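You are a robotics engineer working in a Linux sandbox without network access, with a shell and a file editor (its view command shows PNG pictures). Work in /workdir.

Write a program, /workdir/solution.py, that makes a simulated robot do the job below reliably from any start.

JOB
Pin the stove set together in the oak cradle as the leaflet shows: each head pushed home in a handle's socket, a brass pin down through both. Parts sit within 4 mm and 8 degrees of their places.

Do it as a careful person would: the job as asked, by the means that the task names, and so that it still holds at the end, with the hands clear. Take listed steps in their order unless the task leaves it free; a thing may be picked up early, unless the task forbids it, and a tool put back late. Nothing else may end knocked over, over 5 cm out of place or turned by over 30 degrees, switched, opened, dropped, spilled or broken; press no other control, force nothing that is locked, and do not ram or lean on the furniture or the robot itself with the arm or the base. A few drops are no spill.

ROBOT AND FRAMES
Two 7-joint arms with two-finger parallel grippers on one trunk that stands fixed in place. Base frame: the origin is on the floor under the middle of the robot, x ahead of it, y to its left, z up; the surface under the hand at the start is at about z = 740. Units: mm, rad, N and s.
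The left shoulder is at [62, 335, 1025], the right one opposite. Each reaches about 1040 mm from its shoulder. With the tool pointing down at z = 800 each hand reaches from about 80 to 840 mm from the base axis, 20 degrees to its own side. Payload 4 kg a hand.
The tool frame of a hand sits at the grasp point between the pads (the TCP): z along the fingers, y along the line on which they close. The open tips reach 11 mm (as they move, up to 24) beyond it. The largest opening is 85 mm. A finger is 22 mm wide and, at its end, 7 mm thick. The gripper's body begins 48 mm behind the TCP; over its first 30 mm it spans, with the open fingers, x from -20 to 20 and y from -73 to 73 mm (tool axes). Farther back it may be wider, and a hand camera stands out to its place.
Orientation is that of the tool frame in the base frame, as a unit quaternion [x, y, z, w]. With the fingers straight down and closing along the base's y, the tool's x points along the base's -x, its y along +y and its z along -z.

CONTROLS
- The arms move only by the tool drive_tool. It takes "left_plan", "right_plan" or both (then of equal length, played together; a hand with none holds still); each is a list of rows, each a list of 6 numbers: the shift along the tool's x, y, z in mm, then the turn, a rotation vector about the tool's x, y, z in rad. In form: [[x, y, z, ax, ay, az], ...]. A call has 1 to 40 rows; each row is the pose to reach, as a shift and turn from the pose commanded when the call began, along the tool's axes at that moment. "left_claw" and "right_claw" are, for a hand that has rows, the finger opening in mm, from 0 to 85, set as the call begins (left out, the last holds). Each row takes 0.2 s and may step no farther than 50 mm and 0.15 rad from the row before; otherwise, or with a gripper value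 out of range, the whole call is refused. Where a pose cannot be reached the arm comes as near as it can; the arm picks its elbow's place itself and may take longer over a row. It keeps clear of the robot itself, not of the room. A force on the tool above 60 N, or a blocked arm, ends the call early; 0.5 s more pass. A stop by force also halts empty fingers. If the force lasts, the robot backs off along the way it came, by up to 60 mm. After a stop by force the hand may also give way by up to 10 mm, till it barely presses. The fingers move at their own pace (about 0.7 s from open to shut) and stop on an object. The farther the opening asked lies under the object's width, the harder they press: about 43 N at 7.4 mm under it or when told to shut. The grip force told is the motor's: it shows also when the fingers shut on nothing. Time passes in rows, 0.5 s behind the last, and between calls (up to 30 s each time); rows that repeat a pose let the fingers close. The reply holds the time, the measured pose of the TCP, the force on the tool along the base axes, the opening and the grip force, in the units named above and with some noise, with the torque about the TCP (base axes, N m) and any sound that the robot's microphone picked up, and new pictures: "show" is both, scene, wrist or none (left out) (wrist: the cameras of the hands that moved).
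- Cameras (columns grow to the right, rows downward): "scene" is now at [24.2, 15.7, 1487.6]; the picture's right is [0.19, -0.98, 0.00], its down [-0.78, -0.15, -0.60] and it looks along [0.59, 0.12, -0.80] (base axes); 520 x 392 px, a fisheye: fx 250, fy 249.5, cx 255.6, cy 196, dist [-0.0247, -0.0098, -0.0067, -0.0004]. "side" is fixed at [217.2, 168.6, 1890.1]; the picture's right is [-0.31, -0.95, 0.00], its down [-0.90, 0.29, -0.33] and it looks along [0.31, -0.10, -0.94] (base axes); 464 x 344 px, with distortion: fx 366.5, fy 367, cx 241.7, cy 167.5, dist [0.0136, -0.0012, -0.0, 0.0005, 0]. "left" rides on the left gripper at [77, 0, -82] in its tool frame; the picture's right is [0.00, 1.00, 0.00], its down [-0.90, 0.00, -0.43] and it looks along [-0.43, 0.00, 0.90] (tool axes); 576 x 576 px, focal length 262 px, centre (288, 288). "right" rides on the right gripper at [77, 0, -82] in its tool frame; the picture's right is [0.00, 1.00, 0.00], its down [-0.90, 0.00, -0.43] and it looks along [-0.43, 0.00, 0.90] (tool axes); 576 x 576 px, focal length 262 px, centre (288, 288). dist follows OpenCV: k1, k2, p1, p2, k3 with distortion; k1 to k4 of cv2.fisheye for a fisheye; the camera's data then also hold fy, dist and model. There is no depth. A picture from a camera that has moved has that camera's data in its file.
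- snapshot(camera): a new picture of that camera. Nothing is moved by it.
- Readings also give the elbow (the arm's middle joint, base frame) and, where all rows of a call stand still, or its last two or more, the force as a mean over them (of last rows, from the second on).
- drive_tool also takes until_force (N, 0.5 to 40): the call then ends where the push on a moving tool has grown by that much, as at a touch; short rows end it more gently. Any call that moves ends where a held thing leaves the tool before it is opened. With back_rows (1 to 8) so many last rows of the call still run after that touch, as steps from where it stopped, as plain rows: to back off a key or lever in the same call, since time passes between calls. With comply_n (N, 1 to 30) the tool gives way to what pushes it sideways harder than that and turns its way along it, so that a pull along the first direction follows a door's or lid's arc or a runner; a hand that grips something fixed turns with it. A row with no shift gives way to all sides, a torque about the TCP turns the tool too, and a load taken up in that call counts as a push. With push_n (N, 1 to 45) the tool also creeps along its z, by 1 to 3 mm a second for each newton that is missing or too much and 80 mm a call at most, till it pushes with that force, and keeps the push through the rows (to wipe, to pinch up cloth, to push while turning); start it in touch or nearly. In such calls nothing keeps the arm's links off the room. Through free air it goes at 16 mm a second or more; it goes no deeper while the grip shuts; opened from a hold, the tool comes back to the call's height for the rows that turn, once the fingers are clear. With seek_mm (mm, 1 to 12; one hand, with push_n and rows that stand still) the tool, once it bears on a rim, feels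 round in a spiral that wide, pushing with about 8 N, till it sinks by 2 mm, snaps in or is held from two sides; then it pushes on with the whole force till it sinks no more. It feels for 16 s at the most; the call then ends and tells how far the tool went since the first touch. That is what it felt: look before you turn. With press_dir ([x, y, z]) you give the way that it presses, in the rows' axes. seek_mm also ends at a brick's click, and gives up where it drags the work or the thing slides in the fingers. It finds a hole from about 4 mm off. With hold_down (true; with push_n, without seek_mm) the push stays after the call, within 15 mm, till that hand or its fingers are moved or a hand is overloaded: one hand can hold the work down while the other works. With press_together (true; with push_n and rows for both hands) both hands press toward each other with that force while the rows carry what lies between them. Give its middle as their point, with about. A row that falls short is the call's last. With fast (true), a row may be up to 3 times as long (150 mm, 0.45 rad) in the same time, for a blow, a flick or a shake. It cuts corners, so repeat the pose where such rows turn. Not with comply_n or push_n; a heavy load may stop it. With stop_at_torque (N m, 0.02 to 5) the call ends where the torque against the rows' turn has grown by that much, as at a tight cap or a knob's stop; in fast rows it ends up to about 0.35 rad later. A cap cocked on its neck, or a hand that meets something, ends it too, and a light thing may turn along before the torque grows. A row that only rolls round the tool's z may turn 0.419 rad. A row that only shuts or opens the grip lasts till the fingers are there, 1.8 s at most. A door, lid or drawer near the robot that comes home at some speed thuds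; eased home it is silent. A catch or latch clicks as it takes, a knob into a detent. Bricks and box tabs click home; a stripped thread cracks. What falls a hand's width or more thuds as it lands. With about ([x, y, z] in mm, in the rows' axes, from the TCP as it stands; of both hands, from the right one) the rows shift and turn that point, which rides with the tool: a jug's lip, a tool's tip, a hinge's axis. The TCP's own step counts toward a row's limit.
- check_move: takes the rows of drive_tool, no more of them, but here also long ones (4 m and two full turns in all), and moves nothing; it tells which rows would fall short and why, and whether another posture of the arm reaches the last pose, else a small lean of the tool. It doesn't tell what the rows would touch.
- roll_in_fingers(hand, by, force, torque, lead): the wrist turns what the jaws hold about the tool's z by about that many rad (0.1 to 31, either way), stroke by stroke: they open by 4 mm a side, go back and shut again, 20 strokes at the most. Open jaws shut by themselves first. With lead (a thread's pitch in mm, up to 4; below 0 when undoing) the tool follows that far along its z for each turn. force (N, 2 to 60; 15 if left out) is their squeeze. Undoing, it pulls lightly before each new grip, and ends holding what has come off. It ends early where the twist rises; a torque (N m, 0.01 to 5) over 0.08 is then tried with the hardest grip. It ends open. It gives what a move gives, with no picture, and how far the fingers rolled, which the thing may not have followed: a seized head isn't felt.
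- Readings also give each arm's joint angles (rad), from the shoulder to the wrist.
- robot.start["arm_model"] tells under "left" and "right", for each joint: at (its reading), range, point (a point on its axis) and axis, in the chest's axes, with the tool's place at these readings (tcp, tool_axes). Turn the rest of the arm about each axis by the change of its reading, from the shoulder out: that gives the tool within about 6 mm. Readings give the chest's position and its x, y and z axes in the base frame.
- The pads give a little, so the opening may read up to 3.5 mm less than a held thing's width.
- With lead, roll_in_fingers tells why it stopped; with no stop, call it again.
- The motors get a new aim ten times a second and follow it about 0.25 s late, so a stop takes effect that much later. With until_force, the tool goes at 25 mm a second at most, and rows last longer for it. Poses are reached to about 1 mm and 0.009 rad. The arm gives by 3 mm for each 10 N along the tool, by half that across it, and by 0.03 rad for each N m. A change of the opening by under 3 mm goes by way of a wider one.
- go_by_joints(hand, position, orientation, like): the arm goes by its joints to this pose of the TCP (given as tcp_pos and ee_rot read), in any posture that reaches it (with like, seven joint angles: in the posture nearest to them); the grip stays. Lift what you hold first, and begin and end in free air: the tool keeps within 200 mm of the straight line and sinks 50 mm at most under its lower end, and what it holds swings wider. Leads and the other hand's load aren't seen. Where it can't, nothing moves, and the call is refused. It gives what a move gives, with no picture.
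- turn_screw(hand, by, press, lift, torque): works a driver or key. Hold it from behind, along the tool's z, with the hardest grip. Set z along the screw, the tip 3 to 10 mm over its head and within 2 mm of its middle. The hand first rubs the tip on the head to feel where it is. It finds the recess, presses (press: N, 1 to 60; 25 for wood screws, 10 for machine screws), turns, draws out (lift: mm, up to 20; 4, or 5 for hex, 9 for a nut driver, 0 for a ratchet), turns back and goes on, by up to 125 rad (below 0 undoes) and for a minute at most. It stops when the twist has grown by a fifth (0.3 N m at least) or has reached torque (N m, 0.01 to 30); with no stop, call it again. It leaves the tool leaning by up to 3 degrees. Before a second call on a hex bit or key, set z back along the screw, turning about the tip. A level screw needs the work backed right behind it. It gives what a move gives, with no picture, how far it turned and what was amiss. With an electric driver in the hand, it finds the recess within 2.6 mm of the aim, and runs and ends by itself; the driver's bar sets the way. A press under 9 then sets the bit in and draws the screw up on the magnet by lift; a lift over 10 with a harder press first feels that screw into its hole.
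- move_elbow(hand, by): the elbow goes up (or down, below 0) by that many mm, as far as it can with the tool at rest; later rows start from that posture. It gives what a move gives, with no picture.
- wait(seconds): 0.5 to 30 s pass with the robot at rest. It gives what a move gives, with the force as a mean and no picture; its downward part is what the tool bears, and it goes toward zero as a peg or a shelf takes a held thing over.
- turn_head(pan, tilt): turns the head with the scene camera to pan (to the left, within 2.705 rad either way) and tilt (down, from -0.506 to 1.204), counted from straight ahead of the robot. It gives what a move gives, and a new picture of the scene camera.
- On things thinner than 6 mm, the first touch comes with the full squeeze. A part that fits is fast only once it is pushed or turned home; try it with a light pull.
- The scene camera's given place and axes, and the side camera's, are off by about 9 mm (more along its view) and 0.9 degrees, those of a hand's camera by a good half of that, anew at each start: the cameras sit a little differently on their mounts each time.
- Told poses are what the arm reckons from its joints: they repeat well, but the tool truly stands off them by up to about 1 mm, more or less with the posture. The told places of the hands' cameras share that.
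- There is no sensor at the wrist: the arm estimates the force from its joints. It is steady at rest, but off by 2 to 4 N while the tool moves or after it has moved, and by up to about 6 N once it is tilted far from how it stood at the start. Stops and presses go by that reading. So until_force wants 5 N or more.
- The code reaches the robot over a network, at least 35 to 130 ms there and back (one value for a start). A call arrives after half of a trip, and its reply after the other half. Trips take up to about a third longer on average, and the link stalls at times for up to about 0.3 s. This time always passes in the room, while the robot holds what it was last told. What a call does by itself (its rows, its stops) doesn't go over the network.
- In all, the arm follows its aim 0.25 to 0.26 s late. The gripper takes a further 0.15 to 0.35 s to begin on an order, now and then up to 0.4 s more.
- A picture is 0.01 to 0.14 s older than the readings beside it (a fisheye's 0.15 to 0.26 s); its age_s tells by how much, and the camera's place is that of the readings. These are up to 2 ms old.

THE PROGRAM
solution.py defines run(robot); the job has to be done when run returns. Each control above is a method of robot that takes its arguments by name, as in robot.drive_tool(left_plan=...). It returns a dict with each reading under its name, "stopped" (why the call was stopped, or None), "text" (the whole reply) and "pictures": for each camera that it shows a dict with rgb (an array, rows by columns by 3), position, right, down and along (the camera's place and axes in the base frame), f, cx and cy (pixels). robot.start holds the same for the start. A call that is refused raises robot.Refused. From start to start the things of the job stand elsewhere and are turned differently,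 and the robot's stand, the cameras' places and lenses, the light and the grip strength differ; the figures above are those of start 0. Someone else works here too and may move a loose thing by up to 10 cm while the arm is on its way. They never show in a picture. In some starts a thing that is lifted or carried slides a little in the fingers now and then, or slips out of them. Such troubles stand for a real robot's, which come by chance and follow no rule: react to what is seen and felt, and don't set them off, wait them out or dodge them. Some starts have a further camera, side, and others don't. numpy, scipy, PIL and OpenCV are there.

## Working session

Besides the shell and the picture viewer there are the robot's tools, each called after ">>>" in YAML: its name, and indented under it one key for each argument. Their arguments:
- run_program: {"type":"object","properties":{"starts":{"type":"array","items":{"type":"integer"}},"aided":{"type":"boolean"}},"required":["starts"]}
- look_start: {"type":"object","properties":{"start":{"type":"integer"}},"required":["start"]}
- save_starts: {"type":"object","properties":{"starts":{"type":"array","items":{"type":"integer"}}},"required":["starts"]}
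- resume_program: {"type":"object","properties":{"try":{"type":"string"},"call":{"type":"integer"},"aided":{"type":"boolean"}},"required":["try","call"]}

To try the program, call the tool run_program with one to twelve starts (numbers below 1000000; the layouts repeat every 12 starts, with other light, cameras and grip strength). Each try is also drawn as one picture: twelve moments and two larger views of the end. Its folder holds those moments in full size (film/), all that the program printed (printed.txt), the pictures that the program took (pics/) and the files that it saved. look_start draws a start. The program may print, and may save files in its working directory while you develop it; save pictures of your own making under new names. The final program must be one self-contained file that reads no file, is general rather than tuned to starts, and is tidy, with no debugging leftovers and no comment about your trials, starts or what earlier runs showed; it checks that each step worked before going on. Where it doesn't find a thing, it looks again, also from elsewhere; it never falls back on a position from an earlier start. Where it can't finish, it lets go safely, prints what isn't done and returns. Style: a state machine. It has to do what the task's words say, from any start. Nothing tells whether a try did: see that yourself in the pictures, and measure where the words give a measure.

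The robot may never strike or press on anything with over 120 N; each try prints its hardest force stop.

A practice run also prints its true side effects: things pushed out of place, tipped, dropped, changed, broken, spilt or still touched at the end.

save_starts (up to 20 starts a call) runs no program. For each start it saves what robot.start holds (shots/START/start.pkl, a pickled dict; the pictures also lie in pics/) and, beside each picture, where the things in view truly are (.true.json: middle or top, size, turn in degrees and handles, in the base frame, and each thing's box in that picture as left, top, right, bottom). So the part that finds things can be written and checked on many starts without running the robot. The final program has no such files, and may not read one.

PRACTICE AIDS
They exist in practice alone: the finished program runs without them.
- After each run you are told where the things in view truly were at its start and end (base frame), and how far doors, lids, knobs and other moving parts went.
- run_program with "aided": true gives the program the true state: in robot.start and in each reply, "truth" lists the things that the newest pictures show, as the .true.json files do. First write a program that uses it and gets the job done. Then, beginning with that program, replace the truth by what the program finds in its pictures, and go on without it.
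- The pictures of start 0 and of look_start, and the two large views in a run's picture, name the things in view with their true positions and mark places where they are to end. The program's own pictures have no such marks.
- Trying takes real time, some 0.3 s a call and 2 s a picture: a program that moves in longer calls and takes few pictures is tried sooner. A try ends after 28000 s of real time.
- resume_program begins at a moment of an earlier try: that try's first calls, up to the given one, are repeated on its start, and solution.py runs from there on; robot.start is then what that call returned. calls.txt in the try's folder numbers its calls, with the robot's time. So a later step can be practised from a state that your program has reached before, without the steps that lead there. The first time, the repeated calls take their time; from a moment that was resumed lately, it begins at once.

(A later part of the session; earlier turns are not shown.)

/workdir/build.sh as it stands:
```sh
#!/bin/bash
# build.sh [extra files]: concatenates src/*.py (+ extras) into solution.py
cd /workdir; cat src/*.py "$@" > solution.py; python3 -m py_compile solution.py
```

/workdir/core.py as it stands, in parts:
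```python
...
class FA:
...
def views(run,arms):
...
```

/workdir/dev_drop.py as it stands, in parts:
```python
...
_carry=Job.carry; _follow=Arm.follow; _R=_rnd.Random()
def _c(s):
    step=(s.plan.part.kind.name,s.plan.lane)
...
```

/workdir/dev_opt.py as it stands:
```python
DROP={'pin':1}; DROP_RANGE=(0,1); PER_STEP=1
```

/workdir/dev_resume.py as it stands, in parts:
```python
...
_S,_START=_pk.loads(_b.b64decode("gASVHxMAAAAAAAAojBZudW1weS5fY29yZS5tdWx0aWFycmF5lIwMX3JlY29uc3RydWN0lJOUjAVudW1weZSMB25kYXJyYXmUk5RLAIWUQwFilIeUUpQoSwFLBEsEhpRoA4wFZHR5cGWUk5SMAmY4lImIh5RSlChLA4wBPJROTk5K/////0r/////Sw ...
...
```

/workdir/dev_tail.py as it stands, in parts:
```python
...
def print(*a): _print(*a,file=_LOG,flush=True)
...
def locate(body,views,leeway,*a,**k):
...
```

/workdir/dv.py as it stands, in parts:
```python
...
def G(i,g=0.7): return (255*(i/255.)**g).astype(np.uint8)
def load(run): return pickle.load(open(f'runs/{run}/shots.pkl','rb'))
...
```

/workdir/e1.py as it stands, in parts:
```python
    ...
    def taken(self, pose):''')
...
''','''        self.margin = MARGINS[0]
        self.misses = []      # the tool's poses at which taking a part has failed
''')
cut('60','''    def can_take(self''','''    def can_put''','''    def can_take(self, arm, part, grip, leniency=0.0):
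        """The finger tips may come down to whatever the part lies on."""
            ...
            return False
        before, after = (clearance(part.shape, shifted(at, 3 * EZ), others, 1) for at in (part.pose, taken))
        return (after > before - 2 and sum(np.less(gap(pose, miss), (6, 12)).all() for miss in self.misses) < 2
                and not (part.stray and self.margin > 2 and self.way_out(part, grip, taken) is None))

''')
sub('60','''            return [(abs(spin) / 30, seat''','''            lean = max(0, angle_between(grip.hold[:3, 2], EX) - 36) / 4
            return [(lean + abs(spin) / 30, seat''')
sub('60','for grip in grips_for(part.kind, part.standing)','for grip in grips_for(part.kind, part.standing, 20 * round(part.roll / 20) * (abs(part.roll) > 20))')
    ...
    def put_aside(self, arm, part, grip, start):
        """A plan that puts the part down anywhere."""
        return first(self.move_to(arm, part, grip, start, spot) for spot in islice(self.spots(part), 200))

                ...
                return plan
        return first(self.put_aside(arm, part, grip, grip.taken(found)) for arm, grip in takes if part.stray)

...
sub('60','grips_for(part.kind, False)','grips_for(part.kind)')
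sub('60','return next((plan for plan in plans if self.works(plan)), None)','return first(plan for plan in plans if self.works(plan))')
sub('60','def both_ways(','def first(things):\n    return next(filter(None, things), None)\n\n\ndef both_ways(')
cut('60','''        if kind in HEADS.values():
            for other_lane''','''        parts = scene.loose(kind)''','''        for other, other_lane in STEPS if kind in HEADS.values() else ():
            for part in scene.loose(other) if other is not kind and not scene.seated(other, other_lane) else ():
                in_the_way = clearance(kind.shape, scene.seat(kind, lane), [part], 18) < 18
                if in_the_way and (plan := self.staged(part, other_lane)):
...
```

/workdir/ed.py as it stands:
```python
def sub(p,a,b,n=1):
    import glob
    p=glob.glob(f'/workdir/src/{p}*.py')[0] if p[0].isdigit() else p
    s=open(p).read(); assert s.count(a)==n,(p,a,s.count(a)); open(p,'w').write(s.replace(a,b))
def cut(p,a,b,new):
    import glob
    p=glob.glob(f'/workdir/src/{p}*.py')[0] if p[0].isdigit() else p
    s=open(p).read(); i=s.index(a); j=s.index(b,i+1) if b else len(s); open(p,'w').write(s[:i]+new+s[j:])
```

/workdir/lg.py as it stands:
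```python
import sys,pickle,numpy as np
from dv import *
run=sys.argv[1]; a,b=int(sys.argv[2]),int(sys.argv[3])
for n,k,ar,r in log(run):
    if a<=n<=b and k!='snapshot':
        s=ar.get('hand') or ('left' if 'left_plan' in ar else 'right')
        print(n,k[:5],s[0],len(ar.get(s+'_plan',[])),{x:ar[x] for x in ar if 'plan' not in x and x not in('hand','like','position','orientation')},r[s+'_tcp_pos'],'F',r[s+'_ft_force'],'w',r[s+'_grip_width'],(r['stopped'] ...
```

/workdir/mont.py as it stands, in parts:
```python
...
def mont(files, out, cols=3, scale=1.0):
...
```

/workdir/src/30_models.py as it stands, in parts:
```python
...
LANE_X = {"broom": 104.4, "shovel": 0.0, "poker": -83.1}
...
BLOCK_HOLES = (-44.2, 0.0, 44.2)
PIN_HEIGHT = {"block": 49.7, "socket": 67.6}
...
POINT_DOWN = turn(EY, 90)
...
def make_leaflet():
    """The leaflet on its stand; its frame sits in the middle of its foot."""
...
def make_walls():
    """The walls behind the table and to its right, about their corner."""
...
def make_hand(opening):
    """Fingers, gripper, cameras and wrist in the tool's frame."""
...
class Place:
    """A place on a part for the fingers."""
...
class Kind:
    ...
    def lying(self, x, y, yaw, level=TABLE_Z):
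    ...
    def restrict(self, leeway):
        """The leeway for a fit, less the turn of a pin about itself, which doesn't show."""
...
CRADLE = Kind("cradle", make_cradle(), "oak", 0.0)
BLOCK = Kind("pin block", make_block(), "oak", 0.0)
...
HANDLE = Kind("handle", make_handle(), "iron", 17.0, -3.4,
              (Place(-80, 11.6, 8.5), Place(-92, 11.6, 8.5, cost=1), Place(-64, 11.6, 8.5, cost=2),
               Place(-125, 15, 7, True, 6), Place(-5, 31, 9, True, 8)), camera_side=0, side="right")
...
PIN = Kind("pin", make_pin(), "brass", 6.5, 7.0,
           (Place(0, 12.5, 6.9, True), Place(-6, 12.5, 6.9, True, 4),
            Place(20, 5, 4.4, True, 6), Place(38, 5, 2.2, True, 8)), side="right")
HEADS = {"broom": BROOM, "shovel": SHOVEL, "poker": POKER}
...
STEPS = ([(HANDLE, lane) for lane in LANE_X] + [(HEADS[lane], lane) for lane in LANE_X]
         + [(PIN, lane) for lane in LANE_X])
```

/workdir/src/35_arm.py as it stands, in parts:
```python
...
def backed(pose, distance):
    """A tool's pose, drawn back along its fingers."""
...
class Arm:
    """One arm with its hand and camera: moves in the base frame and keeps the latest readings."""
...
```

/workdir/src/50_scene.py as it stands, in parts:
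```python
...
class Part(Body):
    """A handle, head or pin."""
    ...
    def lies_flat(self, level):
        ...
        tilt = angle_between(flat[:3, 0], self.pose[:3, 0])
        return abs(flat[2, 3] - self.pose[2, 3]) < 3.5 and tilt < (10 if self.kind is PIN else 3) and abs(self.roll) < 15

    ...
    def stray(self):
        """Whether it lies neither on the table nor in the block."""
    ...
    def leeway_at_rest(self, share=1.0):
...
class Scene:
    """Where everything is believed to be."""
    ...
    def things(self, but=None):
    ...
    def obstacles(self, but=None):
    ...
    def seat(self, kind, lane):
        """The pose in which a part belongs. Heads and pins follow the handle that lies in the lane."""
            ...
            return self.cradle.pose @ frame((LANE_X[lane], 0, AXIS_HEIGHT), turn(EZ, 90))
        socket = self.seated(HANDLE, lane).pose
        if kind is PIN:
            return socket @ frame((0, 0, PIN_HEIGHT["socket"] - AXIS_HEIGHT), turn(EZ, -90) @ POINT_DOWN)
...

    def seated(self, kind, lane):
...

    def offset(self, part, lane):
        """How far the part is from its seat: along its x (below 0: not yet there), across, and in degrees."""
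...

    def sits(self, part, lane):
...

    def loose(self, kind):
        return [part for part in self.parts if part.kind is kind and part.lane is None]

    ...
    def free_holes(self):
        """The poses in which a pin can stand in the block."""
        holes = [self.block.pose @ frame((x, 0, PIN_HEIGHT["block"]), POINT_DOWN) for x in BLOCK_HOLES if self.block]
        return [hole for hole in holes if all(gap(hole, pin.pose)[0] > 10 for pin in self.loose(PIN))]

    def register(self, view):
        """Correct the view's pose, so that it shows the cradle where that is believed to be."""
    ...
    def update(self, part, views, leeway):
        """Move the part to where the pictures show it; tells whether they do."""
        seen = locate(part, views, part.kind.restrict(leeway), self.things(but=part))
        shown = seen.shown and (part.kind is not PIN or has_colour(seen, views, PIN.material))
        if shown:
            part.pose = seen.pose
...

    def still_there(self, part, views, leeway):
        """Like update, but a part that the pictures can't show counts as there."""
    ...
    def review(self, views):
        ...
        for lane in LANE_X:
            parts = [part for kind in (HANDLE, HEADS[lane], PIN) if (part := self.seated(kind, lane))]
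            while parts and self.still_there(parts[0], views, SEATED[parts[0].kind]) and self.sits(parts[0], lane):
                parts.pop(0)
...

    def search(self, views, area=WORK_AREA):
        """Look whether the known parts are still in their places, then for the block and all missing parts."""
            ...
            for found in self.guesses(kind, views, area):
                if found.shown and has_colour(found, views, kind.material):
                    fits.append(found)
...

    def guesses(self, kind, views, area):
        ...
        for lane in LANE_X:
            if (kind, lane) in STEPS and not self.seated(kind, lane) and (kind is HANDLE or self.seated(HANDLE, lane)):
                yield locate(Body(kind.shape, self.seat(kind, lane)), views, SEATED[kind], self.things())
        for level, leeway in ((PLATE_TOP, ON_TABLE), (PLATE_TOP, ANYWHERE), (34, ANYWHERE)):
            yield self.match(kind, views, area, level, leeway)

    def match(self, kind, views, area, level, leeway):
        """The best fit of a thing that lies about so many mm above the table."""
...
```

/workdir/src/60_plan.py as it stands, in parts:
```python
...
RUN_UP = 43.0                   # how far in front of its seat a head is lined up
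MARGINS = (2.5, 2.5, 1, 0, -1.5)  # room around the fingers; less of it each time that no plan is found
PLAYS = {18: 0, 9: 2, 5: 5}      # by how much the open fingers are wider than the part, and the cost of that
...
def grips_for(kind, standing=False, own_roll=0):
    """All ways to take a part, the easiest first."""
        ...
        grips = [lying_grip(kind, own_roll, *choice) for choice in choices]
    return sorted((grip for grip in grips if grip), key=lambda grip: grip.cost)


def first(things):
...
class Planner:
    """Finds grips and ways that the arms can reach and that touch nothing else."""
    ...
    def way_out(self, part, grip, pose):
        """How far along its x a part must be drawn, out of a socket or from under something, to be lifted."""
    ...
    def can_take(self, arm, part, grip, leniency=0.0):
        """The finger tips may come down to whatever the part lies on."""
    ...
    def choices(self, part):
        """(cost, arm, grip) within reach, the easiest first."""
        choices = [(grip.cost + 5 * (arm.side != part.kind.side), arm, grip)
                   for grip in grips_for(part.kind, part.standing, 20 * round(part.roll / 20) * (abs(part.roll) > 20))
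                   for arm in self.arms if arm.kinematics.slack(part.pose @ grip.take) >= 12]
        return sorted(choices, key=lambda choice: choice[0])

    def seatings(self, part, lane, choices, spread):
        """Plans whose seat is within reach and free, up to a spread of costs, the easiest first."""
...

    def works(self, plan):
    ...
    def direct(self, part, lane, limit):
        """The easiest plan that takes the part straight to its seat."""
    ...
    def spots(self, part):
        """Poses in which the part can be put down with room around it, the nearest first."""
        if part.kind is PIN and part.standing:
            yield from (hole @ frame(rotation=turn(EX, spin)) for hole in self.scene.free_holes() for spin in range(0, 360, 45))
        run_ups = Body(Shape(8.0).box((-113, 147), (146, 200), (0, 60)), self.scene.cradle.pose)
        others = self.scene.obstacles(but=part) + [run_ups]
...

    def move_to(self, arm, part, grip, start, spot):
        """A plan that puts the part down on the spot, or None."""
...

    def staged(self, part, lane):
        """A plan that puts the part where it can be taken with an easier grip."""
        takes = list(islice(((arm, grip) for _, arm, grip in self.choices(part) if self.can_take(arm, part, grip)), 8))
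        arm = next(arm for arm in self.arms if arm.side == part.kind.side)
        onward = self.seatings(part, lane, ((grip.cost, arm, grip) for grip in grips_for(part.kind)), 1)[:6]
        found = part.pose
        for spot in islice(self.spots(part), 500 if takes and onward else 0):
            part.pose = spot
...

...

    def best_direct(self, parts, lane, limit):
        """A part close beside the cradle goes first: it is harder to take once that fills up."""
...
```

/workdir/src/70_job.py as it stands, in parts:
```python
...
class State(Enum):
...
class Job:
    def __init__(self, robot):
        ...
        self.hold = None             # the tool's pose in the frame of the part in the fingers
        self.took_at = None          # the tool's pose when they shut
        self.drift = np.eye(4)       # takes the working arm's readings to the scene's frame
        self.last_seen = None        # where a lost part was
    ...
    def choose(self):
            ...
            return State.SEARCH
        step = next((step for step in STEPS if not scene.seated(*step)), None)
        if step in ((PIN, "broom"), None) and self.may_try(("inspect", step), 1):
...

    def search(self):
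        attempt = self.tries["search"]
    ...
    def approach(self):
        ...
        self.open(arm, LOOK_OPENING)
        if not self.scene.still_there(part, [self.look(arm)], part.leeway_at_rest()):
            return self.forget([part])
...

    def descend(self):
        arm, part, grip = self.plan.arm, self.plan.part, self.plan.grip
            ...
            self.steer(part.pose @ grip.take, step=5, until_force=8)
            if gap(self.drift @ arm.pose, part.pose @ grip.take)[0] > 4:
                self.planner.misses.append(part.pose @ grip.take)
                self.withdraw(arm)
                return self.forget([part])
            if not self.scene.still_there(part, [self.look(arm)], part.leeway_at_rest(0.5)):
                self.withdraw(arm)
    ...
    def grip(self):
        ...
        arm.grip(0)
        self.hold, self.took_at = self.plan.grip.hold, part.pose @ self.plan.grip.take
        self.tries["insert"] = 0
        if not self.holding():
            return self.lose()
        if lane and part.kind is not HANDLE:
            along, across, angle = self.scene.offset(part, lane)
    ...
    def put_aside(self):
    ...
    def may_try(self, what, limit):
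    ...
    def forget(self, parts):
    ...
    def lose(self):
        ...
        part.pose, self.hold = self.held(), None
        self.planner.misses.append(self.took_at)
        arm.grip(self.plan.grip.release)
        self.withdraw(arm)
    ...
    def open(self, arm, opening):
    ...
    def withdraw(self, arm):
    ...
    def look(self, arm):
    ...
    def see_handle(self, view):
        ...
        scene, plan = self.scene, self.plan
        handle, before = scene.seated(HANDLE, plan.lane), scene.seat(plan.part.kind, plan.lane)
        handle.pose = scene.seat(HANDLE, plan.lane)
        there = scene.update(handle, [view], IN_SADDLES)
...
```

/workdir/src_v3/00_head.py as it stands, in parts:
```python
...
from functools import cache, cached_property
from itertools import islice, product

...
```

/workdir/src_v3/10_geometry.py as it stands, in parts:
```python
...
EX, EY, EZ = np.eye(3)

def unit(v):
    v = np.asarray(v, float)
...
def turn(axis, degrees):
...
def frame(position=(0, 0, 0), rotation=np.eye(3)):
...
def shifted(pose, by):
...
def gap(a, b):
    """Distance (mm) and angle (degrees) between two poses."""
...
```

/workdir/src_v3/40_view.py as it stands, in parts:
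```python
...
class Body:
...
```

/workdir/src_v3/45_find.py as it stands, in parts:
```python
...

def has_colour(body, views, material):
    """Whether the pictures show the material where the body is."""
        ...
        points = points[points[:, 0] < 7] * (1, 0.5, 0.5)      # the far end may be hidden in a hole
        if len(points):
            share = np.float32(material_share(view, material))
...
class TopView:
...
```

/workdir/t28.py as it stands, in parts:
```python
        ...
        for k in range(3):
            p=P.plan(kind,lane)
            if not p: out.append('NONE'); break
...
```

View /workdir/v/a.png

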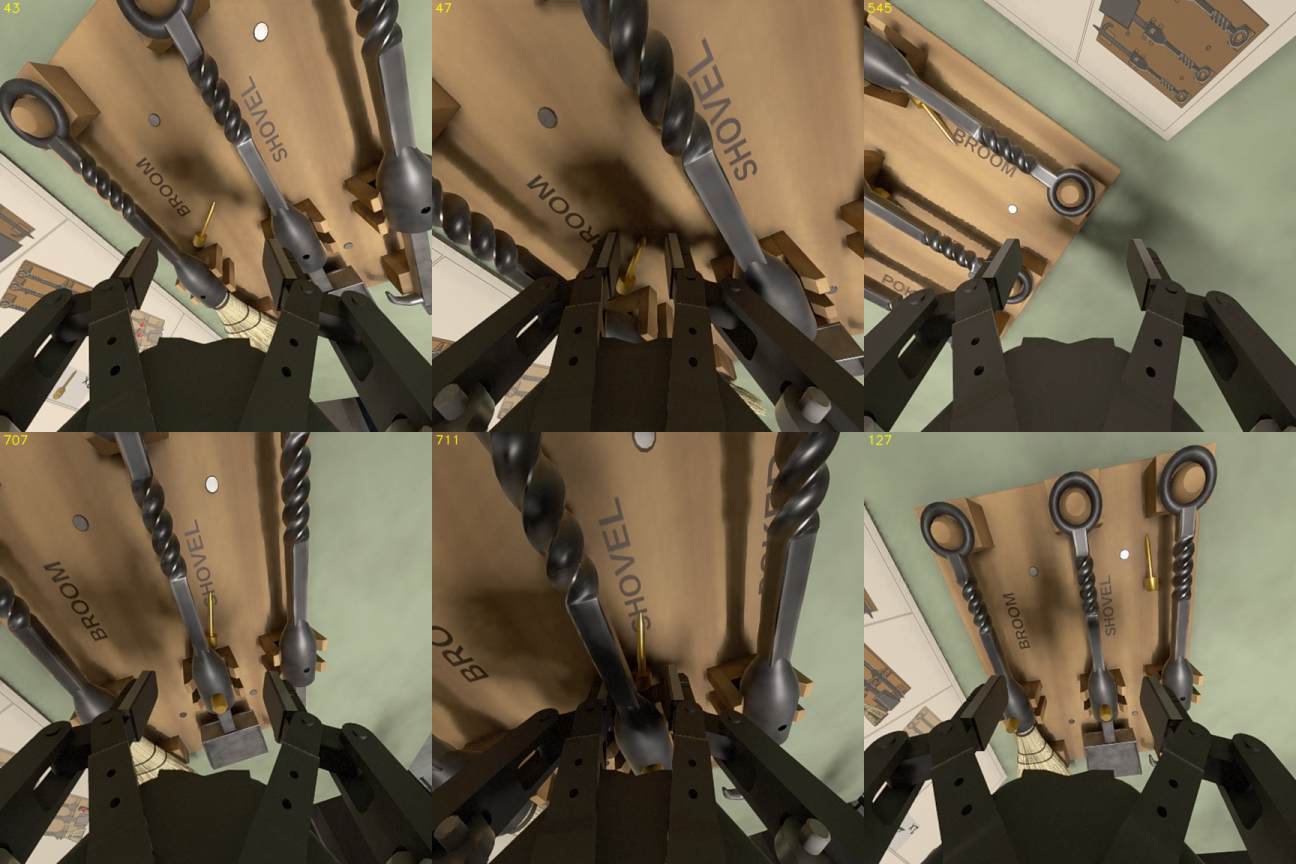

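```bash
cd /workdir && cp -r src src_v4 && cat > e4.py <<'E'
from ed import *
sub('60','def first(things):\n    return next(filter(None, things), None)\n\n\n','')
sub('10','def unit(v):','def first(things):\n    return next(filter(None, things), None)\n\n\ndef unit(v):')
sub('30','''(Place(0, 12.5, 6.9, True), Place(-6, 12.5, 6.9, True, 4),
            Place(20, 5, 4.4, True, 6), Place(38, 5, 2.2, True, 8)), side="right")''','''(Place(0, 12.5, 6.9, True), Place(-6, 12.5, 6.9, True, 4), Place(19, 5, 4.6, True, 8)), side="right")''')
cut('45','def has_colour','        if len(points):','''def has_colour(body, views, material, covers):
    """Whether the pictures show the material where the body is."""
    shares = []
    for view in views:
        points = body.outline(view, covers)[0] * (1, 0.5, 0.5)
''')
sub('50',"tilt < (10 if self.kind is PIN else 3) and","tilt < (10 if self.kind is PIN else 5) and")
sub('50','''        socket = self.seated(HANDLE, lane).pose
''','''        handle = self.seated(HANDLE, lane)
        socket = handle.pose if handle else self.seat(HANDLE, lane)
''')
sub('50','''    def offset(self, part, lane):''','''    def in_lane(self, lane):
        return [part for kind in (HANDLE, HEADS[lane], PIN) if (part := self.seated(kind, lane))]

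    def note_seated(self):
        """Mark the loose parts that sit where they belong, after all that belong there before them."""
        for lane in LANE_X:
            for kind in (HANDLE, HEADS[lane], PIN):
                part = self.seated(kind, lane) or first(part for part in self.loose(kind) if self.sits(part, lane))
                if part is None:
                    break
                if part.lane is None:
                    part.lane = lane
                    print(f"the {kind.name} sits in the {lane} lane")

    def offset(self, part, lane):''')
sub('50','''            parts = [part for kind in (HANDLE, HEADS[lane], PIN) if (part := self.seated(kind, lane))]
''','''            parts = self.in_lane(lane)
''')
sub('50','''    def loose(self, kind):
        return [part for part in self.parts if part.kind is kind and part.lane is None]''','''    def loose(self, kind=None):
        return [part for part in self.parts if kind in (part.kind, None) and part.lane is None]''')
sub('50','''        seen = locate(part, views, part.kind.restrict(leeway), self.things(but=part))
        shown = seen.shown and (part.kind is not PIN or has_colour(seen, views, PIN.material))
''','''        covers = self.things(but=part)
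        seen = locate(part, views, part.kind.restrict(leeway), covers)
        shown = seen.shown and (part.kind is not PIN or has_colour(seen, views, PIN.material, covers))
''')
sub('50','''                if found.shown and has_colour(found, views, kind.material):''','''                if found.shown and has_colour(found, views, kind.material, self.things()):''')
sub('50','''            if (kind, lane) in STEPS and not self.seated(kind, lane) and (kind is HANDLE or self.seated(HANDLE, lane)):
''','''            taken = any(gap(part.pose, self.seat(kind, lane))[0] < 10 for part in self.parts if part.kind is kind)
            if (kind, lane) in STEPS and not taken:
''')
sub('50','''            yield self.match(kind, views, area, level, leeway)
''','''            found = self.match(kind, views, area, level, leeway)
            if clearance(kind.shape, found.pose, [self.cradle], 1) > -4:
                yield found
''')
sub('50','''        holes = [self.block.pose @ frame((x, 0, PIN_HEIGHT["block"]), POINT_DOWN) for x in BLOCK_HOLES if self.block]
''','''        holes = [self.block.pose @ frame((x, 0, PIN_HEIGHT["block"]), POINT_DOWN) for x in BLOCK_HOLES if self.block]
''')
# planner
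sub('60','MARGINS = (2.5, 2.5, 1, 0, -1.5)  # room around the fingers; less of it each time that no plan is found','MARGINS = (2.5, 1, 0, -1.5)     # room around the fingers; less of it as long as no plan is found')
sub('60',"        self.misses = []      # the tool's poses at which taking a part has failed\n","        self.tried = []       # the tool's poses at which the part in question was to be taken so far\n")
cut('60','''        before, after = (clearance''','''    def can_put''','''        before, after = (clearance(part.shape, shifted(at, 3 * EZ), others, 1) for at in (part.pose, taken))
        between_fingers = clearance(make_hand(0), backed(shifted(pose, 3.5 * EZ), 3), others, 1)
        return (after > before - 2 and between_fingers > -0.5 - leniency
                and sum(np.less(gap(pose, tried), (6, 12)).all() for tried in self.tried) < 2
                and not (part.stray and self.margin > 0 and self.way_out(part, grip, taken) is None))

''')
sub('60','''        choices = [(grip.cost + 5 * (arm.side != part.kind.side), arm, grip)
                   for grip in grips_for(part.kind, part.standing, 20 * round(part.roll / 20) * (abs(part.roll) > 20))
''','''        own_roll = 20 * round(part.roll / 20) if abs(part.roll) > 20 else 0
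        choices = [(grip.cost + 5 * (arm.side != part.kind.side), arm, grip)
                   for grip in grips_for(part.kind, part.standing, own_roll)
''')
sub('60','    return sorted((grip for grip in grips if grip), key=','    return sorted((grip for grip in grips if grip and grip.cost < 24), key=')
sub('60','''    def seatings(self''','''    def takes(self, part):
        """The easiest few (arm, grip) with which the part can be taken."""
        return islice(((arm, grip) for _, arm, grip in self.choices(part) if self.can_take(arm, part, grip)), 8)

    def seatings(self''')
cut('60','    def staged(self','''        arm = next(arm for arm''','''    def remove(self, part):
        """A plan that takes the part and puts it down anywhere."""
        return first(self.put_aside(arm, part, grip, grip.taken(part.pose)) for arm, grip in self.takes(part))

    def staged(self, part):
        """A plan that puts the part where it can be taken with an easier grip."""
        takes = list(self.takes(part))
        if not takes:
            return None
        lane = first(lane for kind, lane in STEPS if kind is part.kind and not self.scene.seated(kind, lane))
''')
sub('60','500 if takes and onward else 0','500 if onward else 0')
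cut('60','''        return first(self.put_aside(arm, part, grip, grip.taken(found))''','''    def best_direct''','''        return self.remove(part) if part.stray else None

    def uncover(self, stray):
        """A plan that begins to clear the lanes which keep the fingers from a stray part."""
        scene, parts = self.scene, self.scene.parts
        lanes = sorted(filter(scene.in_lane, LANE_X),
                       key=lambda lane: clearance(stray.shape, stray.pose, scene.in_lane(lane), 100))
        for cleared in [[lane] for lane in lanes[:2]] + [lanes[:2]] * (len(lanes) > 1):
            scene.parts = [part for part in parts if part.lane not in cleared]
            helps = first(self.takes(stray))
            scene.parts = parts
            if helps:
                return self.remove(scene.in_lane(cleared[0])[-1])
        return None

    def in_the_way(self, part, kind, lane):
        """Whether a loose part lies where a head of another kind has to go."""
        return (kind in HEADS.values() and part.kind is not kind
                and clearance(kind.shape, self.scene.seat(kind, lane), [part], 18) < 18)

    def plan(self, kind, lane, may_undo):
        """The next move toward a step, or None. Parts that lie astray or in the way come first."""
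        urgent = [part for part in self.scene.loose() if part.stray or self.in_the_way(part, kind, lane)]
        for margin, part in product(MARGINS, urgent):
            self.margin = margin
            plan = part.kind is kind and self.direct(part, lane, 9) or self.staged(part)
            if plan := plan or may_undo and margin <= 1 and self.uncover(part):
                return plan
        parts = [part for part in self.scene.loose(kind) if part not in urgent]
        for margin in MARGINS:
            self.margin = margin
            if plan := (self.best_direct(parts, lane, 9) or first(self.staged(part) for part in parts)
                        or self.best_direct(self.scene.loose(kind), lane, 16)):
                return plan
        return None

''')
# job
cut('70','''        step = next((step for step in STEPS''','''    def search(self):''','''        scene.note_seated()
        step = first(step for step in STEPS if not scene.seated(*step))
        if step in ((PIN, "broom"), None) and self.may_try(("inspect", step), 1):
            return State.INSPECT
        if step is None or not self.may_try(step, 20):
            return State.FINISH
        self.plan = self.planner.plan(*step, may_undo=self.tries["undo"] < 8)
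        if self.plan:
            return State.APPROACH
        return self.forget(scene.loose(step[0])) if self.may_try(("no plan", step), 2) else State.FINISH

''')
cut('70','''        if not self.scene.still_there(part, [self.look(arm)], part.leeway_at_rest()):''','''    def descend''','''        there = self.scene.still_there(part, [self.look(arm)], part.leeway_at_rest())
        free = there and self.planner.can_take(arm, part, grip, leniency=1.5)
        self.planner.tried.append(part.pose @ grip.take)
        if not there:
            return self.forget([part])
        return State.DESCEND if free else State.CHOOSE

''')
cut('70','''            if gap(self.drift @ arm.pose, part.pose @ grip.take)[0] > 4:''','''                self.withdraw(arm)
                return self.forget([part])
            if gap(self.drift @ arm.pose, part.pose @ grip.take)[0] < 2''','''            blocked = gap(self.drift @ arm.pose, part.pose @ grip.take)[0] > 4
            if blocked or not self.scene.still_there(part, [self.look(arm)], part.leeway_at_rest(0.5)):
''')
sub('70','''        self.hold, self.took_at = self.plan.grip.hold, part.pose @ self.plan.grip.take
        self.tries["insert"] = 0
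''','''        self.tries["insert"] = 0
        self.tries["undo"] += part.lane is not None
        self.hold, part.lane = self.plan.grip.hold, None
''')
sub('70',"        self.took_at = None          # the tool's pose when they shut\n","")
sub('70',"        self.planner.misses.append(self.took_at)\n","")
sub('70','''        self.withdraw(arm)
        return State.CHECK''','''        self.withdraw(arm)
        self.planner.tried.clear()
        return State.CHECK''')
sub('70','''        handle, before = scene.seated(HANDLE, plan.lane), scene.seat(plan.part.kind, plan.lane)
''','''        handle, before = scene.seated(HANDLE, plan.lane), scene.seat(plan.part.kind, plan.lane)
''')
sub('t28.py','P.plan(kind,lane)','P.plan(kind,lane,True)')
E
python3 e4.py && ./build.sh && cat > t29.py <<'E'
"""stray pins on the plate: offline recovery plans"""
from t17 import *
arms=[Arm(RB,'left'),Arm(RB,'right')]
rng=np.random.default_rng(int(sys.argv[1])); n=0
while n<8:
    sc=scene_for(0); P=Planner(sc,arms)
    for kind,lane in STEPS[:-1]:
        q=sc.loose(kind)[0]; q.pose=sc.seat(kind,lane); q.lane=lane
    pin=sc.loose(PIN)[0]
    x,y,yaw=rng.uniform(-105,140),rng.uniform(-210,60),rng.uniform(0,360)
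    pin.pose=PIN.lying(638+x,89+y,yaw,752.6)
    if clearance(PIN.shape,pin.pose,sc.obstacles(but=pin),5)<-0.1: continue
    pin.pose=PIN.lying(638+x,89+y,yaw,752.0); n+=1; out=[]; t=time.time()
    for k in range(14):
        step=first(s for s in STEPS if not sc.seated(*s))
        if not step: break
        p=P.plan(*step,True)
        if not p: out.append('NONE'); break
        out.append('%s%s%s%s'%('!' if p.part is pin else '',p.part.kind.name[:2],'+' if p.lane else '-','' if P.margin>2 else '(%g)'%P.margin)+('w5' if p.grip.width==5 else ''))
        p.part.pose=sc.seat(*step) if p.lane else p.goal; p.part.lane=p.lane
        if p.part is pin: break
    print(round(x),round(y),round(yaw),' '.join(out),'%.0fs'%(time.time()-t),flush=True)
E
(timeout 560 python3 t29.py 1 > o1.txt 2>&1 & timeout 560 python3 t29.py 2 > o2.txt 2>&1; wait); cat o1.txt o2.txt
```

```text
20 47 52 pi-(1) sh-(1) !pi- 31s
127 -126 152 pi-(1) br-(1) ha-(1) !pi- 35s
98 -100 198 !pi-w5 5s
-55 -139 270 !pi-(1)w5 16s
-36 -79 353 !pi+ 3s
-37 -167 349 pi-(1) sh-(1) ha-(1) !pi- 148s
85 -44 330 pi-(1) br-(1) ha-(1) !pi- 28s
-95 -67 165 !pi-w5 5s
-41 -129 293 !pi- 5s
-82 -48 262 po-(1) ha-(1) !pi- 51s
56 -58 54 !pi+ 1s
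50 51 246 !pi-(1) 16s
-9 -159 125 pi-(1) sh-(1) ha-(1) !pi- 60s
-27 40 170 !pi-(1)w5 18s
65 -181 38 !pi-(1) 13s
22 -50 310 !pi-w5 9s
```

```bash
cd /workdir && python3 t28.py | cut -c1-70; echo "DROP={'pin':1}; DROP_RANGE=(0.35,1); PER_STEP=1" > dev_opt.py && ./build.sh dev_tail.py dev_drop.py dev_resume.py dev_opt.py; sed -i 's/^def _c(s):/def _c(s):/' dev_drop.py
```

```text
0 r3 r0 r0 l2 l0 l0 r2 r1 r0 47s
1 r3 r0 r0 l*0 l1 l0 l0 r2 r1 r0 44s
2 r4 r0 r0 l2 l0 l0 r3 r2 r0 37s
3 r8 r1 r0 l4 l*0 l0 l0 r3 r2 r0 34s
4 r4 r0 r0 l2 l0 l0 r3 r2 r0 36s
5 r3 r0 r0 l1 l0 l0 r2 r1 r0 32s
6 r4 r0 r0 l2 l0 l0 r3 r2 r0 34s
7 r4 r0 r0 l*0 l4 l*0 l0 l0 r2 r1 r0 36s
8 r6 r0 r0 l*0 l1 l0 l0 r3 r2 r0 35s
9 r3 r0 r0 l*0 l7 l0 l0 r2 r1 r0 33s
10 r5 r1 r0 l*0 l2 l0 l0 r3 r2 r0 39s
11 r4 r0 r0 l6 l0 l0 r2 r0 r0 39s
```

>>> resume_program:
  try: "015_start12"
  call: 170
  aided: true

```text
start 12: the program ran to its end; ended at 966 s after 260 calls; force stops 0; side effects: none; picture: runs/019_start12/film.png
truly, at the start (base frame, mm): socket handle middle [696.0, -196.0, 751.0], turned 2.0 degrees; poker head middle [433.0, 380.0, 749.0], turned -72.0 degrees; brass pin middle [512.0, -226.0, 770.0], turned -90.0 degrees; socket handle middle [677.0, -272.0, 751.0], turned -6.0 degrees; shovel head middle [629.0, 377.0, 752.0], turned -86.0 degrees; brass pin middle [512.0, -269.0, 771.0], turned -90.0 degrees; socket handle middle [604.0, -382.0, 751.0], turned -5.0 degrees; stove broom head middle [802.0, 537.0, 752.0], turned -87.0 degrees; brass pin middle [513.0, -314.0, 771.0], turned -90.0 degrees
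truly, at the end (base frame, mm): socket handle middle [638.0, -6.0, 786.0], turned -90.0 degrees; poker head middle [568.0, 164.0, 785.0], turned -90.0 degrees; brass pin middle [555.0, 88.0, 788.0], turned 82.0 degrees; socket handle middle [555.0, -6.0, 786.0], turned -90.0 degrees; shovel head middle [639.0, 162.0, 785.0], turned -90.0 degrees; socket handle middle [742.0, -6.0, 786.0], turned -90.0 degrees; stove broom head middle [743.0, 164.0, 785.0], turned -91.0 degrees; brass pin middle [638.0, 88.0, 788.0], turned 135.0 degrees
['The stove set is pinned together.\n'] calls 260
```

```bash
cd /workdir && python3 st.py 019 | cut -c1-220 | head -40
```

```text
019_start12 
  #5 r pin->broom c2 w12 p68 sw120 o30@[512,-314,790][173,89,83] DROP pin [666 5 890] S 
  #39 r pin->[610,-180,746][-90,7,0] c0 w12 p0 o30@[694,39,758][-122,6,-0] 
  #58 r pin->broom c2 w12 p68 sw90 o30@[511,-269,789][176,89,86] ok 
  #80 r pin->shovel c0 w12 p82 sw120 o30@[511,-226,790][167,89,77] DROP pin [623 62 889] S 
  #113 r pin->shovel c14 w12 p30 sw5 o30@[676,1,758][123,7,0] #125:line_up>PUT_A aside r pin->[511,-314,789][174,89,40] c0 w12 p29 sw5 o30@[637,88,853][-33,89,145] #140:check>SEARC S 
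  #159 r pin->shovel c6 w12 p48 o30@[610,-180,746][-89,7,0] ok 
  #180 r pin->poker c9 w12 p30 o30@[574,-303,747][154,6,-0] DROP pin [551 -66 871] S 
  #213 r pin->[460,-30,746][90,7,0] c0 w12 p-30 o30@[603,-28,760][21,-46,-0] cpu32 
  #232 r pin->poker c6 w12 p48 o30@[460,-30,746][91,7,0] ok OK calls 260 time [965.8]
```

```bash
cd /workdir && cat > e5.py <<'E'
from ed import *
cut('60','''        """Poses in which the part can be put down with room''','''        run_ups =''','''        """Poses on the table in which the part has room around it, the nearest first."""
''')
cut('60','''        """A plan that puts the part down anywhere."""''','''    def remove''','''        """A plan that puts the part down anywhere on the table, or a pin back in the block."""
        holes = [hole @ frame(rotation=turn(EX, spin))
                 for hole in self.scene.free_holes() for spin in range(0, 360, 45) if part.kind is PIN]
        spots = chain(islice(self.spots(part), 200), holes)
        return first(self.move_to(arm, part, grip, start, spot) for spot in spots)

''')
sub('00','import islice, product','import chain, islice, product')
sub('60','EX) - 36) / 4','EX) - 36) / 3')
sub('60','return first(plan for plan in plans if self.works(plan))','return first(plan for plan in plans if plan.cost < limit + 2 and self.works(plan))')
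E
python3 e5.py && ./build.sh dev_tail.py dev_drop.py dev_resume.py dev_opt.py
```

```text
(no output)
```

>>> resume_program:
  try: "015_start12"
  call: 170
  aided: true

```text
start 12: the program ran to its end; ended at 1369 s after 435 calls; force stops 0; side effects: none; picture: runs/020_start12/film.png
truly, at the start (base frame, mm): socket handle middle [696.0, -196.0, 751.0], turned 2.0 degrees; poker head middle [433.0, 380.0, 749.0], turned -72.0 degrees; brass pin middle [512.0, -226.0, 770.0], turned -90.0 degrees; socket handle middle [677.0, -272.0, 751.0], turned -6.0 degrees; shovel head middle [629.0, 377.0, 752.0], turned -86.0 degrees; brass pin middle [512.0, -269.0, 771.0], turned -90.0 degrees; socket handle middle [604.0, -382.0, 751.0], turned -5.0 degrees; stove broom head middle [802.0, 537.0, 752.0], turned -87.0 degrees; brass pin middle [513.0, -314.0, 771.0], turned -90.0 degrees
truly, at the end (base frame, mm): socket handle middle [638.0, -6.0, 786.0], turned -90.0 degrees; poker head middle [568.0, 164.0, 785.0], turned -90.0 degrees; brass pin middle [556.0, 88.0, 788.0], turned 27.0 degrees; socket handle middle [555.0, -6.0, 786.0], turned -90.0 degrees; shovel head middle [639.0, 162.0, 785.0], turned -91.0 degrees; socket handle middle [742.0, -6.0, 786.0], turned -90.0 degrees; stove broom head middle [743.0, 164.0, 785.0], turned -91.0 degrees; brass pin middle [639.0, 88.0, 788.0], turned -171.0 degrees
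['The stove set is pinned together.\n'] calls 435
```

>>> resume_program:
  try: "015_start12"
  call: 170
  aided: true

```text
start 12: the program ran to its end; ended at 762 s after 180 calls; force stops 0; side effects: none; picture: runs/021_start12/film.png
truly, at the start (base frame, mm): socket handle middle [696.0, -196.0, 751.0], turned 2.0 degrees; poker head middle [433.0, 380.0, 749.0], turned -72.0 degrees; brass pin middle [512.0, -226.0, 770.0], turned -90.0 degrees; socket handle middle [677.0, -272.0, 751.0], turned -6.0 degrees; shovel head middle [629.0, 377.0, 752.0], turned -86.0 degrees; brass pin middle [512.0, -269.0, 771.0], turned -90.0 degrees; socket handle middle [604.0, -382.0, 751.0], turned -5.0 degrees; stove broom head middle [802.0, 537.0, 752.0], turned -87.0 degrees; brass pin middle [513.0, -314.0, 771.0], turned -90.0 degrees
truly, at the end (base frame, mm): socket handle middle [638.0, -6.0, 786.0], turned -90.0 degrees; poker head middle [568.0, 164.0, 785.0], turned -90.0 degrees; brass pin middle [639.0, 88.0, 788.0], turned -120.0 degrees; socket handle middle [555.0, -6.0, 786.0], turned -90.0 degrees; shovel head middle [639.0, 162.0, 785.0], turned -90.0 degrees; socket handle middle [742.0, -6.0, 786.0], turned -90.0 degrees; stove broom head middle [743.0, 163.0, 785.0], turned -90.0 degrees; brass pin middle [743.0, 88.0, 788.0], turned -115.0 degrees
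['The stove set is pinned together.\n'] calls 180
```

```bash
cd /workdir && python3 st.py 020 021 | cut -c1-220 | head -50
```

```text
020_start12 
  #5 r pin->broom c2 w12 p68 sw120 o30@[512,-314,790][173,89,83] DROP pin [580 -114 889] S 
  #39 r pin->[460,-130,746][90,7,0] c0 w12 p15 o30@[597,-154,747][108,-15,0] 
  #58 r pin->broom c2 w12 p68 sw90 o30@[511,-269,789][176,89,86] ok 
  #82 r pin->shovel c0 w12 p82 sw120 o30@[511,-226,790][167,89,77] DROP pin [632 84 889] S? #115:choose>SEARC S? #128:choose>SEARC S? #137:choose>SEARC S? #148:choose>SEARC S 
  #164 r pin->shovel c0 w12 p82 sw180 o30@[639,92,806][-12,89,-11] #168:descend>SEARC S 
  #189 l shovel->[410,70,752][-90,0,0] c0 w13 p0 o31@[637,88,785][-90,-0,0] 
  #210 l pin->[660,370,746][45,7,-0] c0 w12 p0 o30@[677,141,759][42,7,0] 
  #230 l shovel->shovel c0 w13 p0 o31@[410,69,752][-89,0,0] #234:descend>SEARC S 
  #252 l shovel->shovel c0 w13 p0 o31@[335,106,751][-83,0,0] ok 
  #276 r pin->shovel c5 w12 p55 o30@[459,-130,746][90,6,-0] ok 
  #297 r pin->poker c5 w12 p55 o30@[660,368,746][46,7,0] DROP pin [550 174 877] S 
  #331 l pin->[410,170,746][0,7,0] c0 w12 p0 sw38 o40@[586,137,759][-14,6,0] #336:descend>SEARC S 
  #360 l pin->[410,170,746][0,7,0] c0 w12 p0 sw38 o40@[586,137,759][-14,7,0] #365:descend>SEARC S 
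  #388 l pin->[410,170,746][0,7,0] c0 w12 p0 sw38 o40@[586,137,759][-14,7,0] 
  #407 r pin->poker c5 w12 p55 o30@[407,171,746][-0,6,-0] ok OK calls 435 time [1368.9]
021_start12 
  #5 r pin->broom c2 w12 p68 sw120 o30@[512,-314,790][173,89,83] DROP pin [733 85 889] S 
  #39 r pin->shovel c0 w12 p82 sw120 o30@[511,-269,789][176,89,86] DROP pin [594 -37 891] S 
  #74 r pin->[460,-80,746][-90,7,0] c0 w12 p15 sw22 o26@[593,11,759][-89,6,0] 
  #93 r pin->shovel c0 w12 p82 sw120 o30@[511,-226,790][167,89,77] ok 
  #118 r pin->poker c6 w12 p55 sw5 o30@[466,-80,746][-94,7,-0] DROP pin [530 69 883] S 
  #150 r pin->poker c10 w12 p48 sw20 o39@[498,51,746][17,7,-0] ok OK calls 180 time [762.1]
```

```bash
cd /workdir && F=runs/020_start12/dev.txt; sed -n '/^DROP pin \[632/,/^#189-/p' $F | grep -v "han v\|sho v\|pok v\|bro v\| 0.[0-3][0-9]/" | cut -c1-100 | head -50; sed -n '/^#331-/,/descend>/p;/^#360-/,/descend>/p' $F | cut -c1-90; python3 lg.py 020_start12 337 339 | cut -c1-150
```

```text
DROP pin [632.0, 84.0, 889.0]
the pin isn't in the fingers
#90-98 carry>SEARCH  cpu0
     fit#48 pin v102 0.88/75 [-0.1,0.2,0.2,0.0,-0.0,0.0] x4
     fit#49 pin v102 0.85/80 [-0.0,-0.1,-0.0,0.0,0.0,-0.7] x4
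     fit#53 pin v102 0.51/142 [1.7,0.8,-0.2,-0.0,0.1,-0.0] x4
     fit#54 pin v102 0.63/73 [-0.8,2.3,-2.0,-0.0,0.0,1.0] x4
#99-114 search>CHOOSE missing ['pin'] cpu6
#115-114 choose>SEARCH  cpu0
     fit#61 pin v117 0.90/127 [-0.2,0.1,0.3,0.0,-0.0,-0.0] x5
     fit#62 pin v117 0.90/193 [-0.2,-0.1,0.1,-0.0,0.0,-1.0] x5
     fit#66 pin v117 0.65/148 [0.9,-0.1,-0.7,0.0,0.0,-0.0] x5
     fit#67 pin v117 0.64/174 [-1.7,2.9,-2.4,0.0,-0.0,-0.0] x5
     fit#68 pin v117 0.40/121 [-8.7,2.2,0.1,0.0,0.0,-15.1] x5
     fit#69 pin v117 0.95/56 [-3.6,9.0,0.1,-0.0,-0.1,-2.3] x5
     fit#70 pin v117 0.41/91 [-25.9,-3.6,-7.5,3.1,-2.0,-5.8] x5
     fit#71 pin v117 0.90/20 [13.1,13.0,-0.7,-0.0,0.6,0.8] x5
#115-127 search>CHOOSE missing ['pin'] cpu15
#128-127 choose>SEARCH  cpu0
     fit#78 pin v130 0.93/169 [-0.7,0.1,-0.0,-0.0,-0.1,-0.0] x4
     fit#79 pin v130 0.89/165 [-0.2,-0.1,0.0,-0.0,-0.0,-0.6] x4
     fit#80 pin v130 0.54/28 [3.6,-1.7,3.7,-0.0,0.0,-0.0] x4
     fit#81 pin v130 0.48/29 [3.9,-1.2,2.0,0.0,-1.0,-0.0] x4
     fit#83 pin v130 0.58/168 [-2.0,0.4,-2.2,-0.0,-0.0,0.0] x4
     fit#84 pin v130 0.56/139 [2.2,-0.6,-0.1,-0.0,0.0,0.1] x4
#128-136 search>CHOOSE missing ['pin'] cpu8
#137-136 choose>SEARCH  cpu0
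     fit#91 pin v138 0.88/129 [-0.4,0.0,-0.1,-0.0,-0.0,-0.0] x5
     fit#92 pin v138 0.91/387 [0.0,-0.1,0.0,-0.0,0.0,-0.7] x5
     fit#96 pin v138 0.70/84 [0.2,-4.0,-1.3,0.0,-0.0,0.0] x5
     fit#97 pin v138 0.69/62 [3.8,0.2,-0.1,0.0,-0.0,-0.0] x5
     fit#99 pin v138 0.71/77 [-11.9,3.4,-0.1,-0.0,0.1,-2.4] x5
     fit#100 pin v138 0.47/83 [-17.3,2.3,-2.8,-0.8,-10.3,-2.0] x5
     fit#101 pin v138 0.92/13 [7.5,0.7,-4.6,0.0,-0.1,0.5] x5
#137-147 search>CHOOSE missing ['pin'] cpu14
#148-147 choose>SEARCH  cpu0
     fit#108 pin v151 0.96/91 [-0.3,0.1,0.0,0.0,-0.0,-0.0] x4
     fit#109 pin v151 0.83/210 [-0.1,0.1,-0.2,-0.0,0.1,-0.3] x4
     fit#112 pin v151 0.48/29 [7.6,-1.0,1.7,0.0,0.0,0.0] x4
     fit#113 pin v151 0.56/158 [0.2,3.5,1.3,-0.0,0.1,0.0] x4
     fit#114 pin v151 0.40/169 [0.0,-0.1,0.8,-0.0,0.1,-0.0] x4
#148-163 search>CHOOSE missing [] cpu6
#164-163 choose>APPROACH r pin->shovel c0.8 w12 p82 r0 sw180 o30 at [639.3, 92.2, 806.9][-12.0, 89.7
     fit#115 pin v167 0.69/32 [4.8,0.7,-1.6,-0.0,0.0,-0.0]
#168-172 descend>SEARCH  cpu0
     fit#122 pin v176 0.87/68 [-0.1,0.2,0.2,0.0,-0.0,0.0] x4
     fit#123 pin v176 0.93/84 [0.1,-0.1,-0.0,0.0,0.0,-0.8] x4
     fit#127 pin v176 0.58/127 [4.3,0.5,-1.2,0.0,0.1,-0.1] x4
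     fit#128 pin v176 0.56/117 [-0.1,-3.6,-1.9,-0.0,-0.0,0.0] x4
     fit#129 pin v176 0.48/351 [-1.3,-0.7,0.9,0.0,1.9,2.3] x4
#331-330 choose>APPROACH l pin->[410.0, 170.0, 746.5][0.0, 7.0, 0.0] c0.0 w12 p0 r0 sw38 o
     fit#188 pin v335 0.89/85 [0.2,0.2,0.0,0.0,0.0,-0.3]
     fit#189 pin v339 0.85/47 [-0.1,-0.0,-0.0,-0.0,-0.0,-0.7]
#336-341 descend>SEARCH  cpu0
#360-359 choose>APPROACH l pin->[410.0, 170.0, 746.5][0.0, 7.0, 0.0] c0.0 w12 p0 r0 sw38 o
     fit#204 pin v364 0.88/84 [0.3,0.4,-0.0,-0.0,0.0,-0.8]
     fit#205 pin v368 0.81/47 [0.0,0.0,-0.0,-0.0,-0.0,-0.9]
#365-370 descend>SEARCH  cpu1
337 drive l 2 {} [588.9, 150.9, 820.2] F [-1.5, -2.1, 1.7] w 40.5 
338 drive l 12 {'until_force': 8} [587.8, 141.1, 780.0] F [0.0, 1.3, 2.4] w 40.5 
```

```bash
cd /workdir && cat core.py | sed -n 8,40p; cat > t30.py <<'E'
from core import *
import sys
def restore(run,call):
    S,start=pickle.load(open(f'runs/{run}/scenes.pkl','rb')); _S=S[call]
    c=Scene.__new__(Scene); c.cradle=Body(CRADLE.shape,_S[0]); c.block=_S[1] is not None and Body(BLOCK.shape,_S[1]) or None; c.surroundings=[Body(make_leaflet(),_S[2][0]),Body(make_walls(),_S[2][1])]; c.table=_S[3]; c.parts=[]
    for name,pose,lane in _S[4]: p=Part(next(k for k,_ in STEPS if k.name==name),pose); p.lane=lane; c.parts.append(p)
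    arms={}
    for k,(m,t) in _S[5].items(): a=arms[k]=FA(k); a.mount=m; a.table_colour=t
    return c,arms
def search_views(run,a,b):
    c,arms=restore(run,a); V=views(run,arms); vs=[V[n] for n in V if a<n<=b]
    for v in vs: c.register(v)
    return c,vs
if __name__=='__main__':
    c,vs=search_views('020_start12',98,114); ims=[]
    for v in vs[:2]+vs[3:]: ims+= [G(np.uint8(v.image[:400,:,::-1].clip(0,255)))]
    for v in vs[:2]+vs[3:]: ims+= [np.uint8(255*np.dstack([material_share(v,'brass')[:400]]*3))]
    mont(ims,'v/a.png',3,0.75)
E
python3 t30.py
```

```text
def arms0():
    x=np.load('cal0.npy'); return {'left':FA('left',x[:6]),'right':FA('right',x[7:13])}
def views(run,arms):
    out={}; w={'left':85,'right':85}
    for n,k,a,r in log(run):
        for s in w:
            if s+'_grip_width' in r: w[s]=r[s+'_grip_width']
        if k=='snapshot' and a['camera'] in w: out[n]=View(r['pictures'][a['camera']],arms[a['camera']],w[a['camera']]); out[n].truth=r.get('truth')
    return out
def draw(view,bodies,box=None,size=460,pad=15,mask=False,covers=(),tag=None):
    px=[b.outline(view,[o for o in list(bodies)+list(covers) if o is not b and o.shape.maskable])[1] for b in bodies]; uv=np.concatenate(px) if px else np.zeros((0,2))
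    if box is None and len(uv):
        c=(uv.min(0)+uv.max(0))/2; h=min((uv.max(0)-uv.min(0)).max()/2+pad,287); c=np.clip(c,h,575-h); box=(*(c-h).astype(int),*(c+h).astype(int))
    if box is None: box=(0,0,576,576)
    im=view.image[...,::-1].clip(0,255).copy()
    if mask: im[view.free==0]=im[view.free==0]*0.7+(0,0,60)
    z=size/max(box[2]-box[0],box[3]-box[1])
    im=cv2.resize(G(im[box[1]:box[3],box[0]:box[2]]),None,fx=z,fy=z,interpolation=cv2.INTER_CUBIC)
    for p in ((uv-box[:2]+0.5)*z-0.5): cv2.circle(im,tuple(np.round(p*16).astype(int).tolist()),14,(255,80,0),-1,cv2.LINE_AA,4)
    return label(im,tag) if tag is not None else im
def show(T):
    e=Rotation.from_matrix(T[:3,:3]).as_euler('ZYX',degrees=True); return 'p%s ypr%s'%(T[:3,3].round(1).tolist(),e.round(1).tolist())
def truth_bodies(s):
    from lay import things
    out=[]
    for t in things(s):
        n=t['name']; x,y,z=t['centre']; yaw=t['yaw']; d=np.array([np.cos(np.radians(yaw)),np.sin(np.radians(yaw))])
        if 'handle' in n: k=HANDLE; p=np.array([x,y])-95*d; yaw+=180
        elif 'broom' in n: k=BROOM; p=np.array([x,y])+75*d
        elif 'shovel' in n: k=SHOVEL; p=np.array([x,y])+74*d
        elif 'poker' in n: k=POKER; p=np.array([x,y])+76*d-12.5*np.array([-d[1],d[0]])
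        elif 'pin' in n: b=Body(PIN.shape,frame((x,y,789.7),POINT_DOWN)); b.kind=PIN; out.append(b); continue
        else: continue
```

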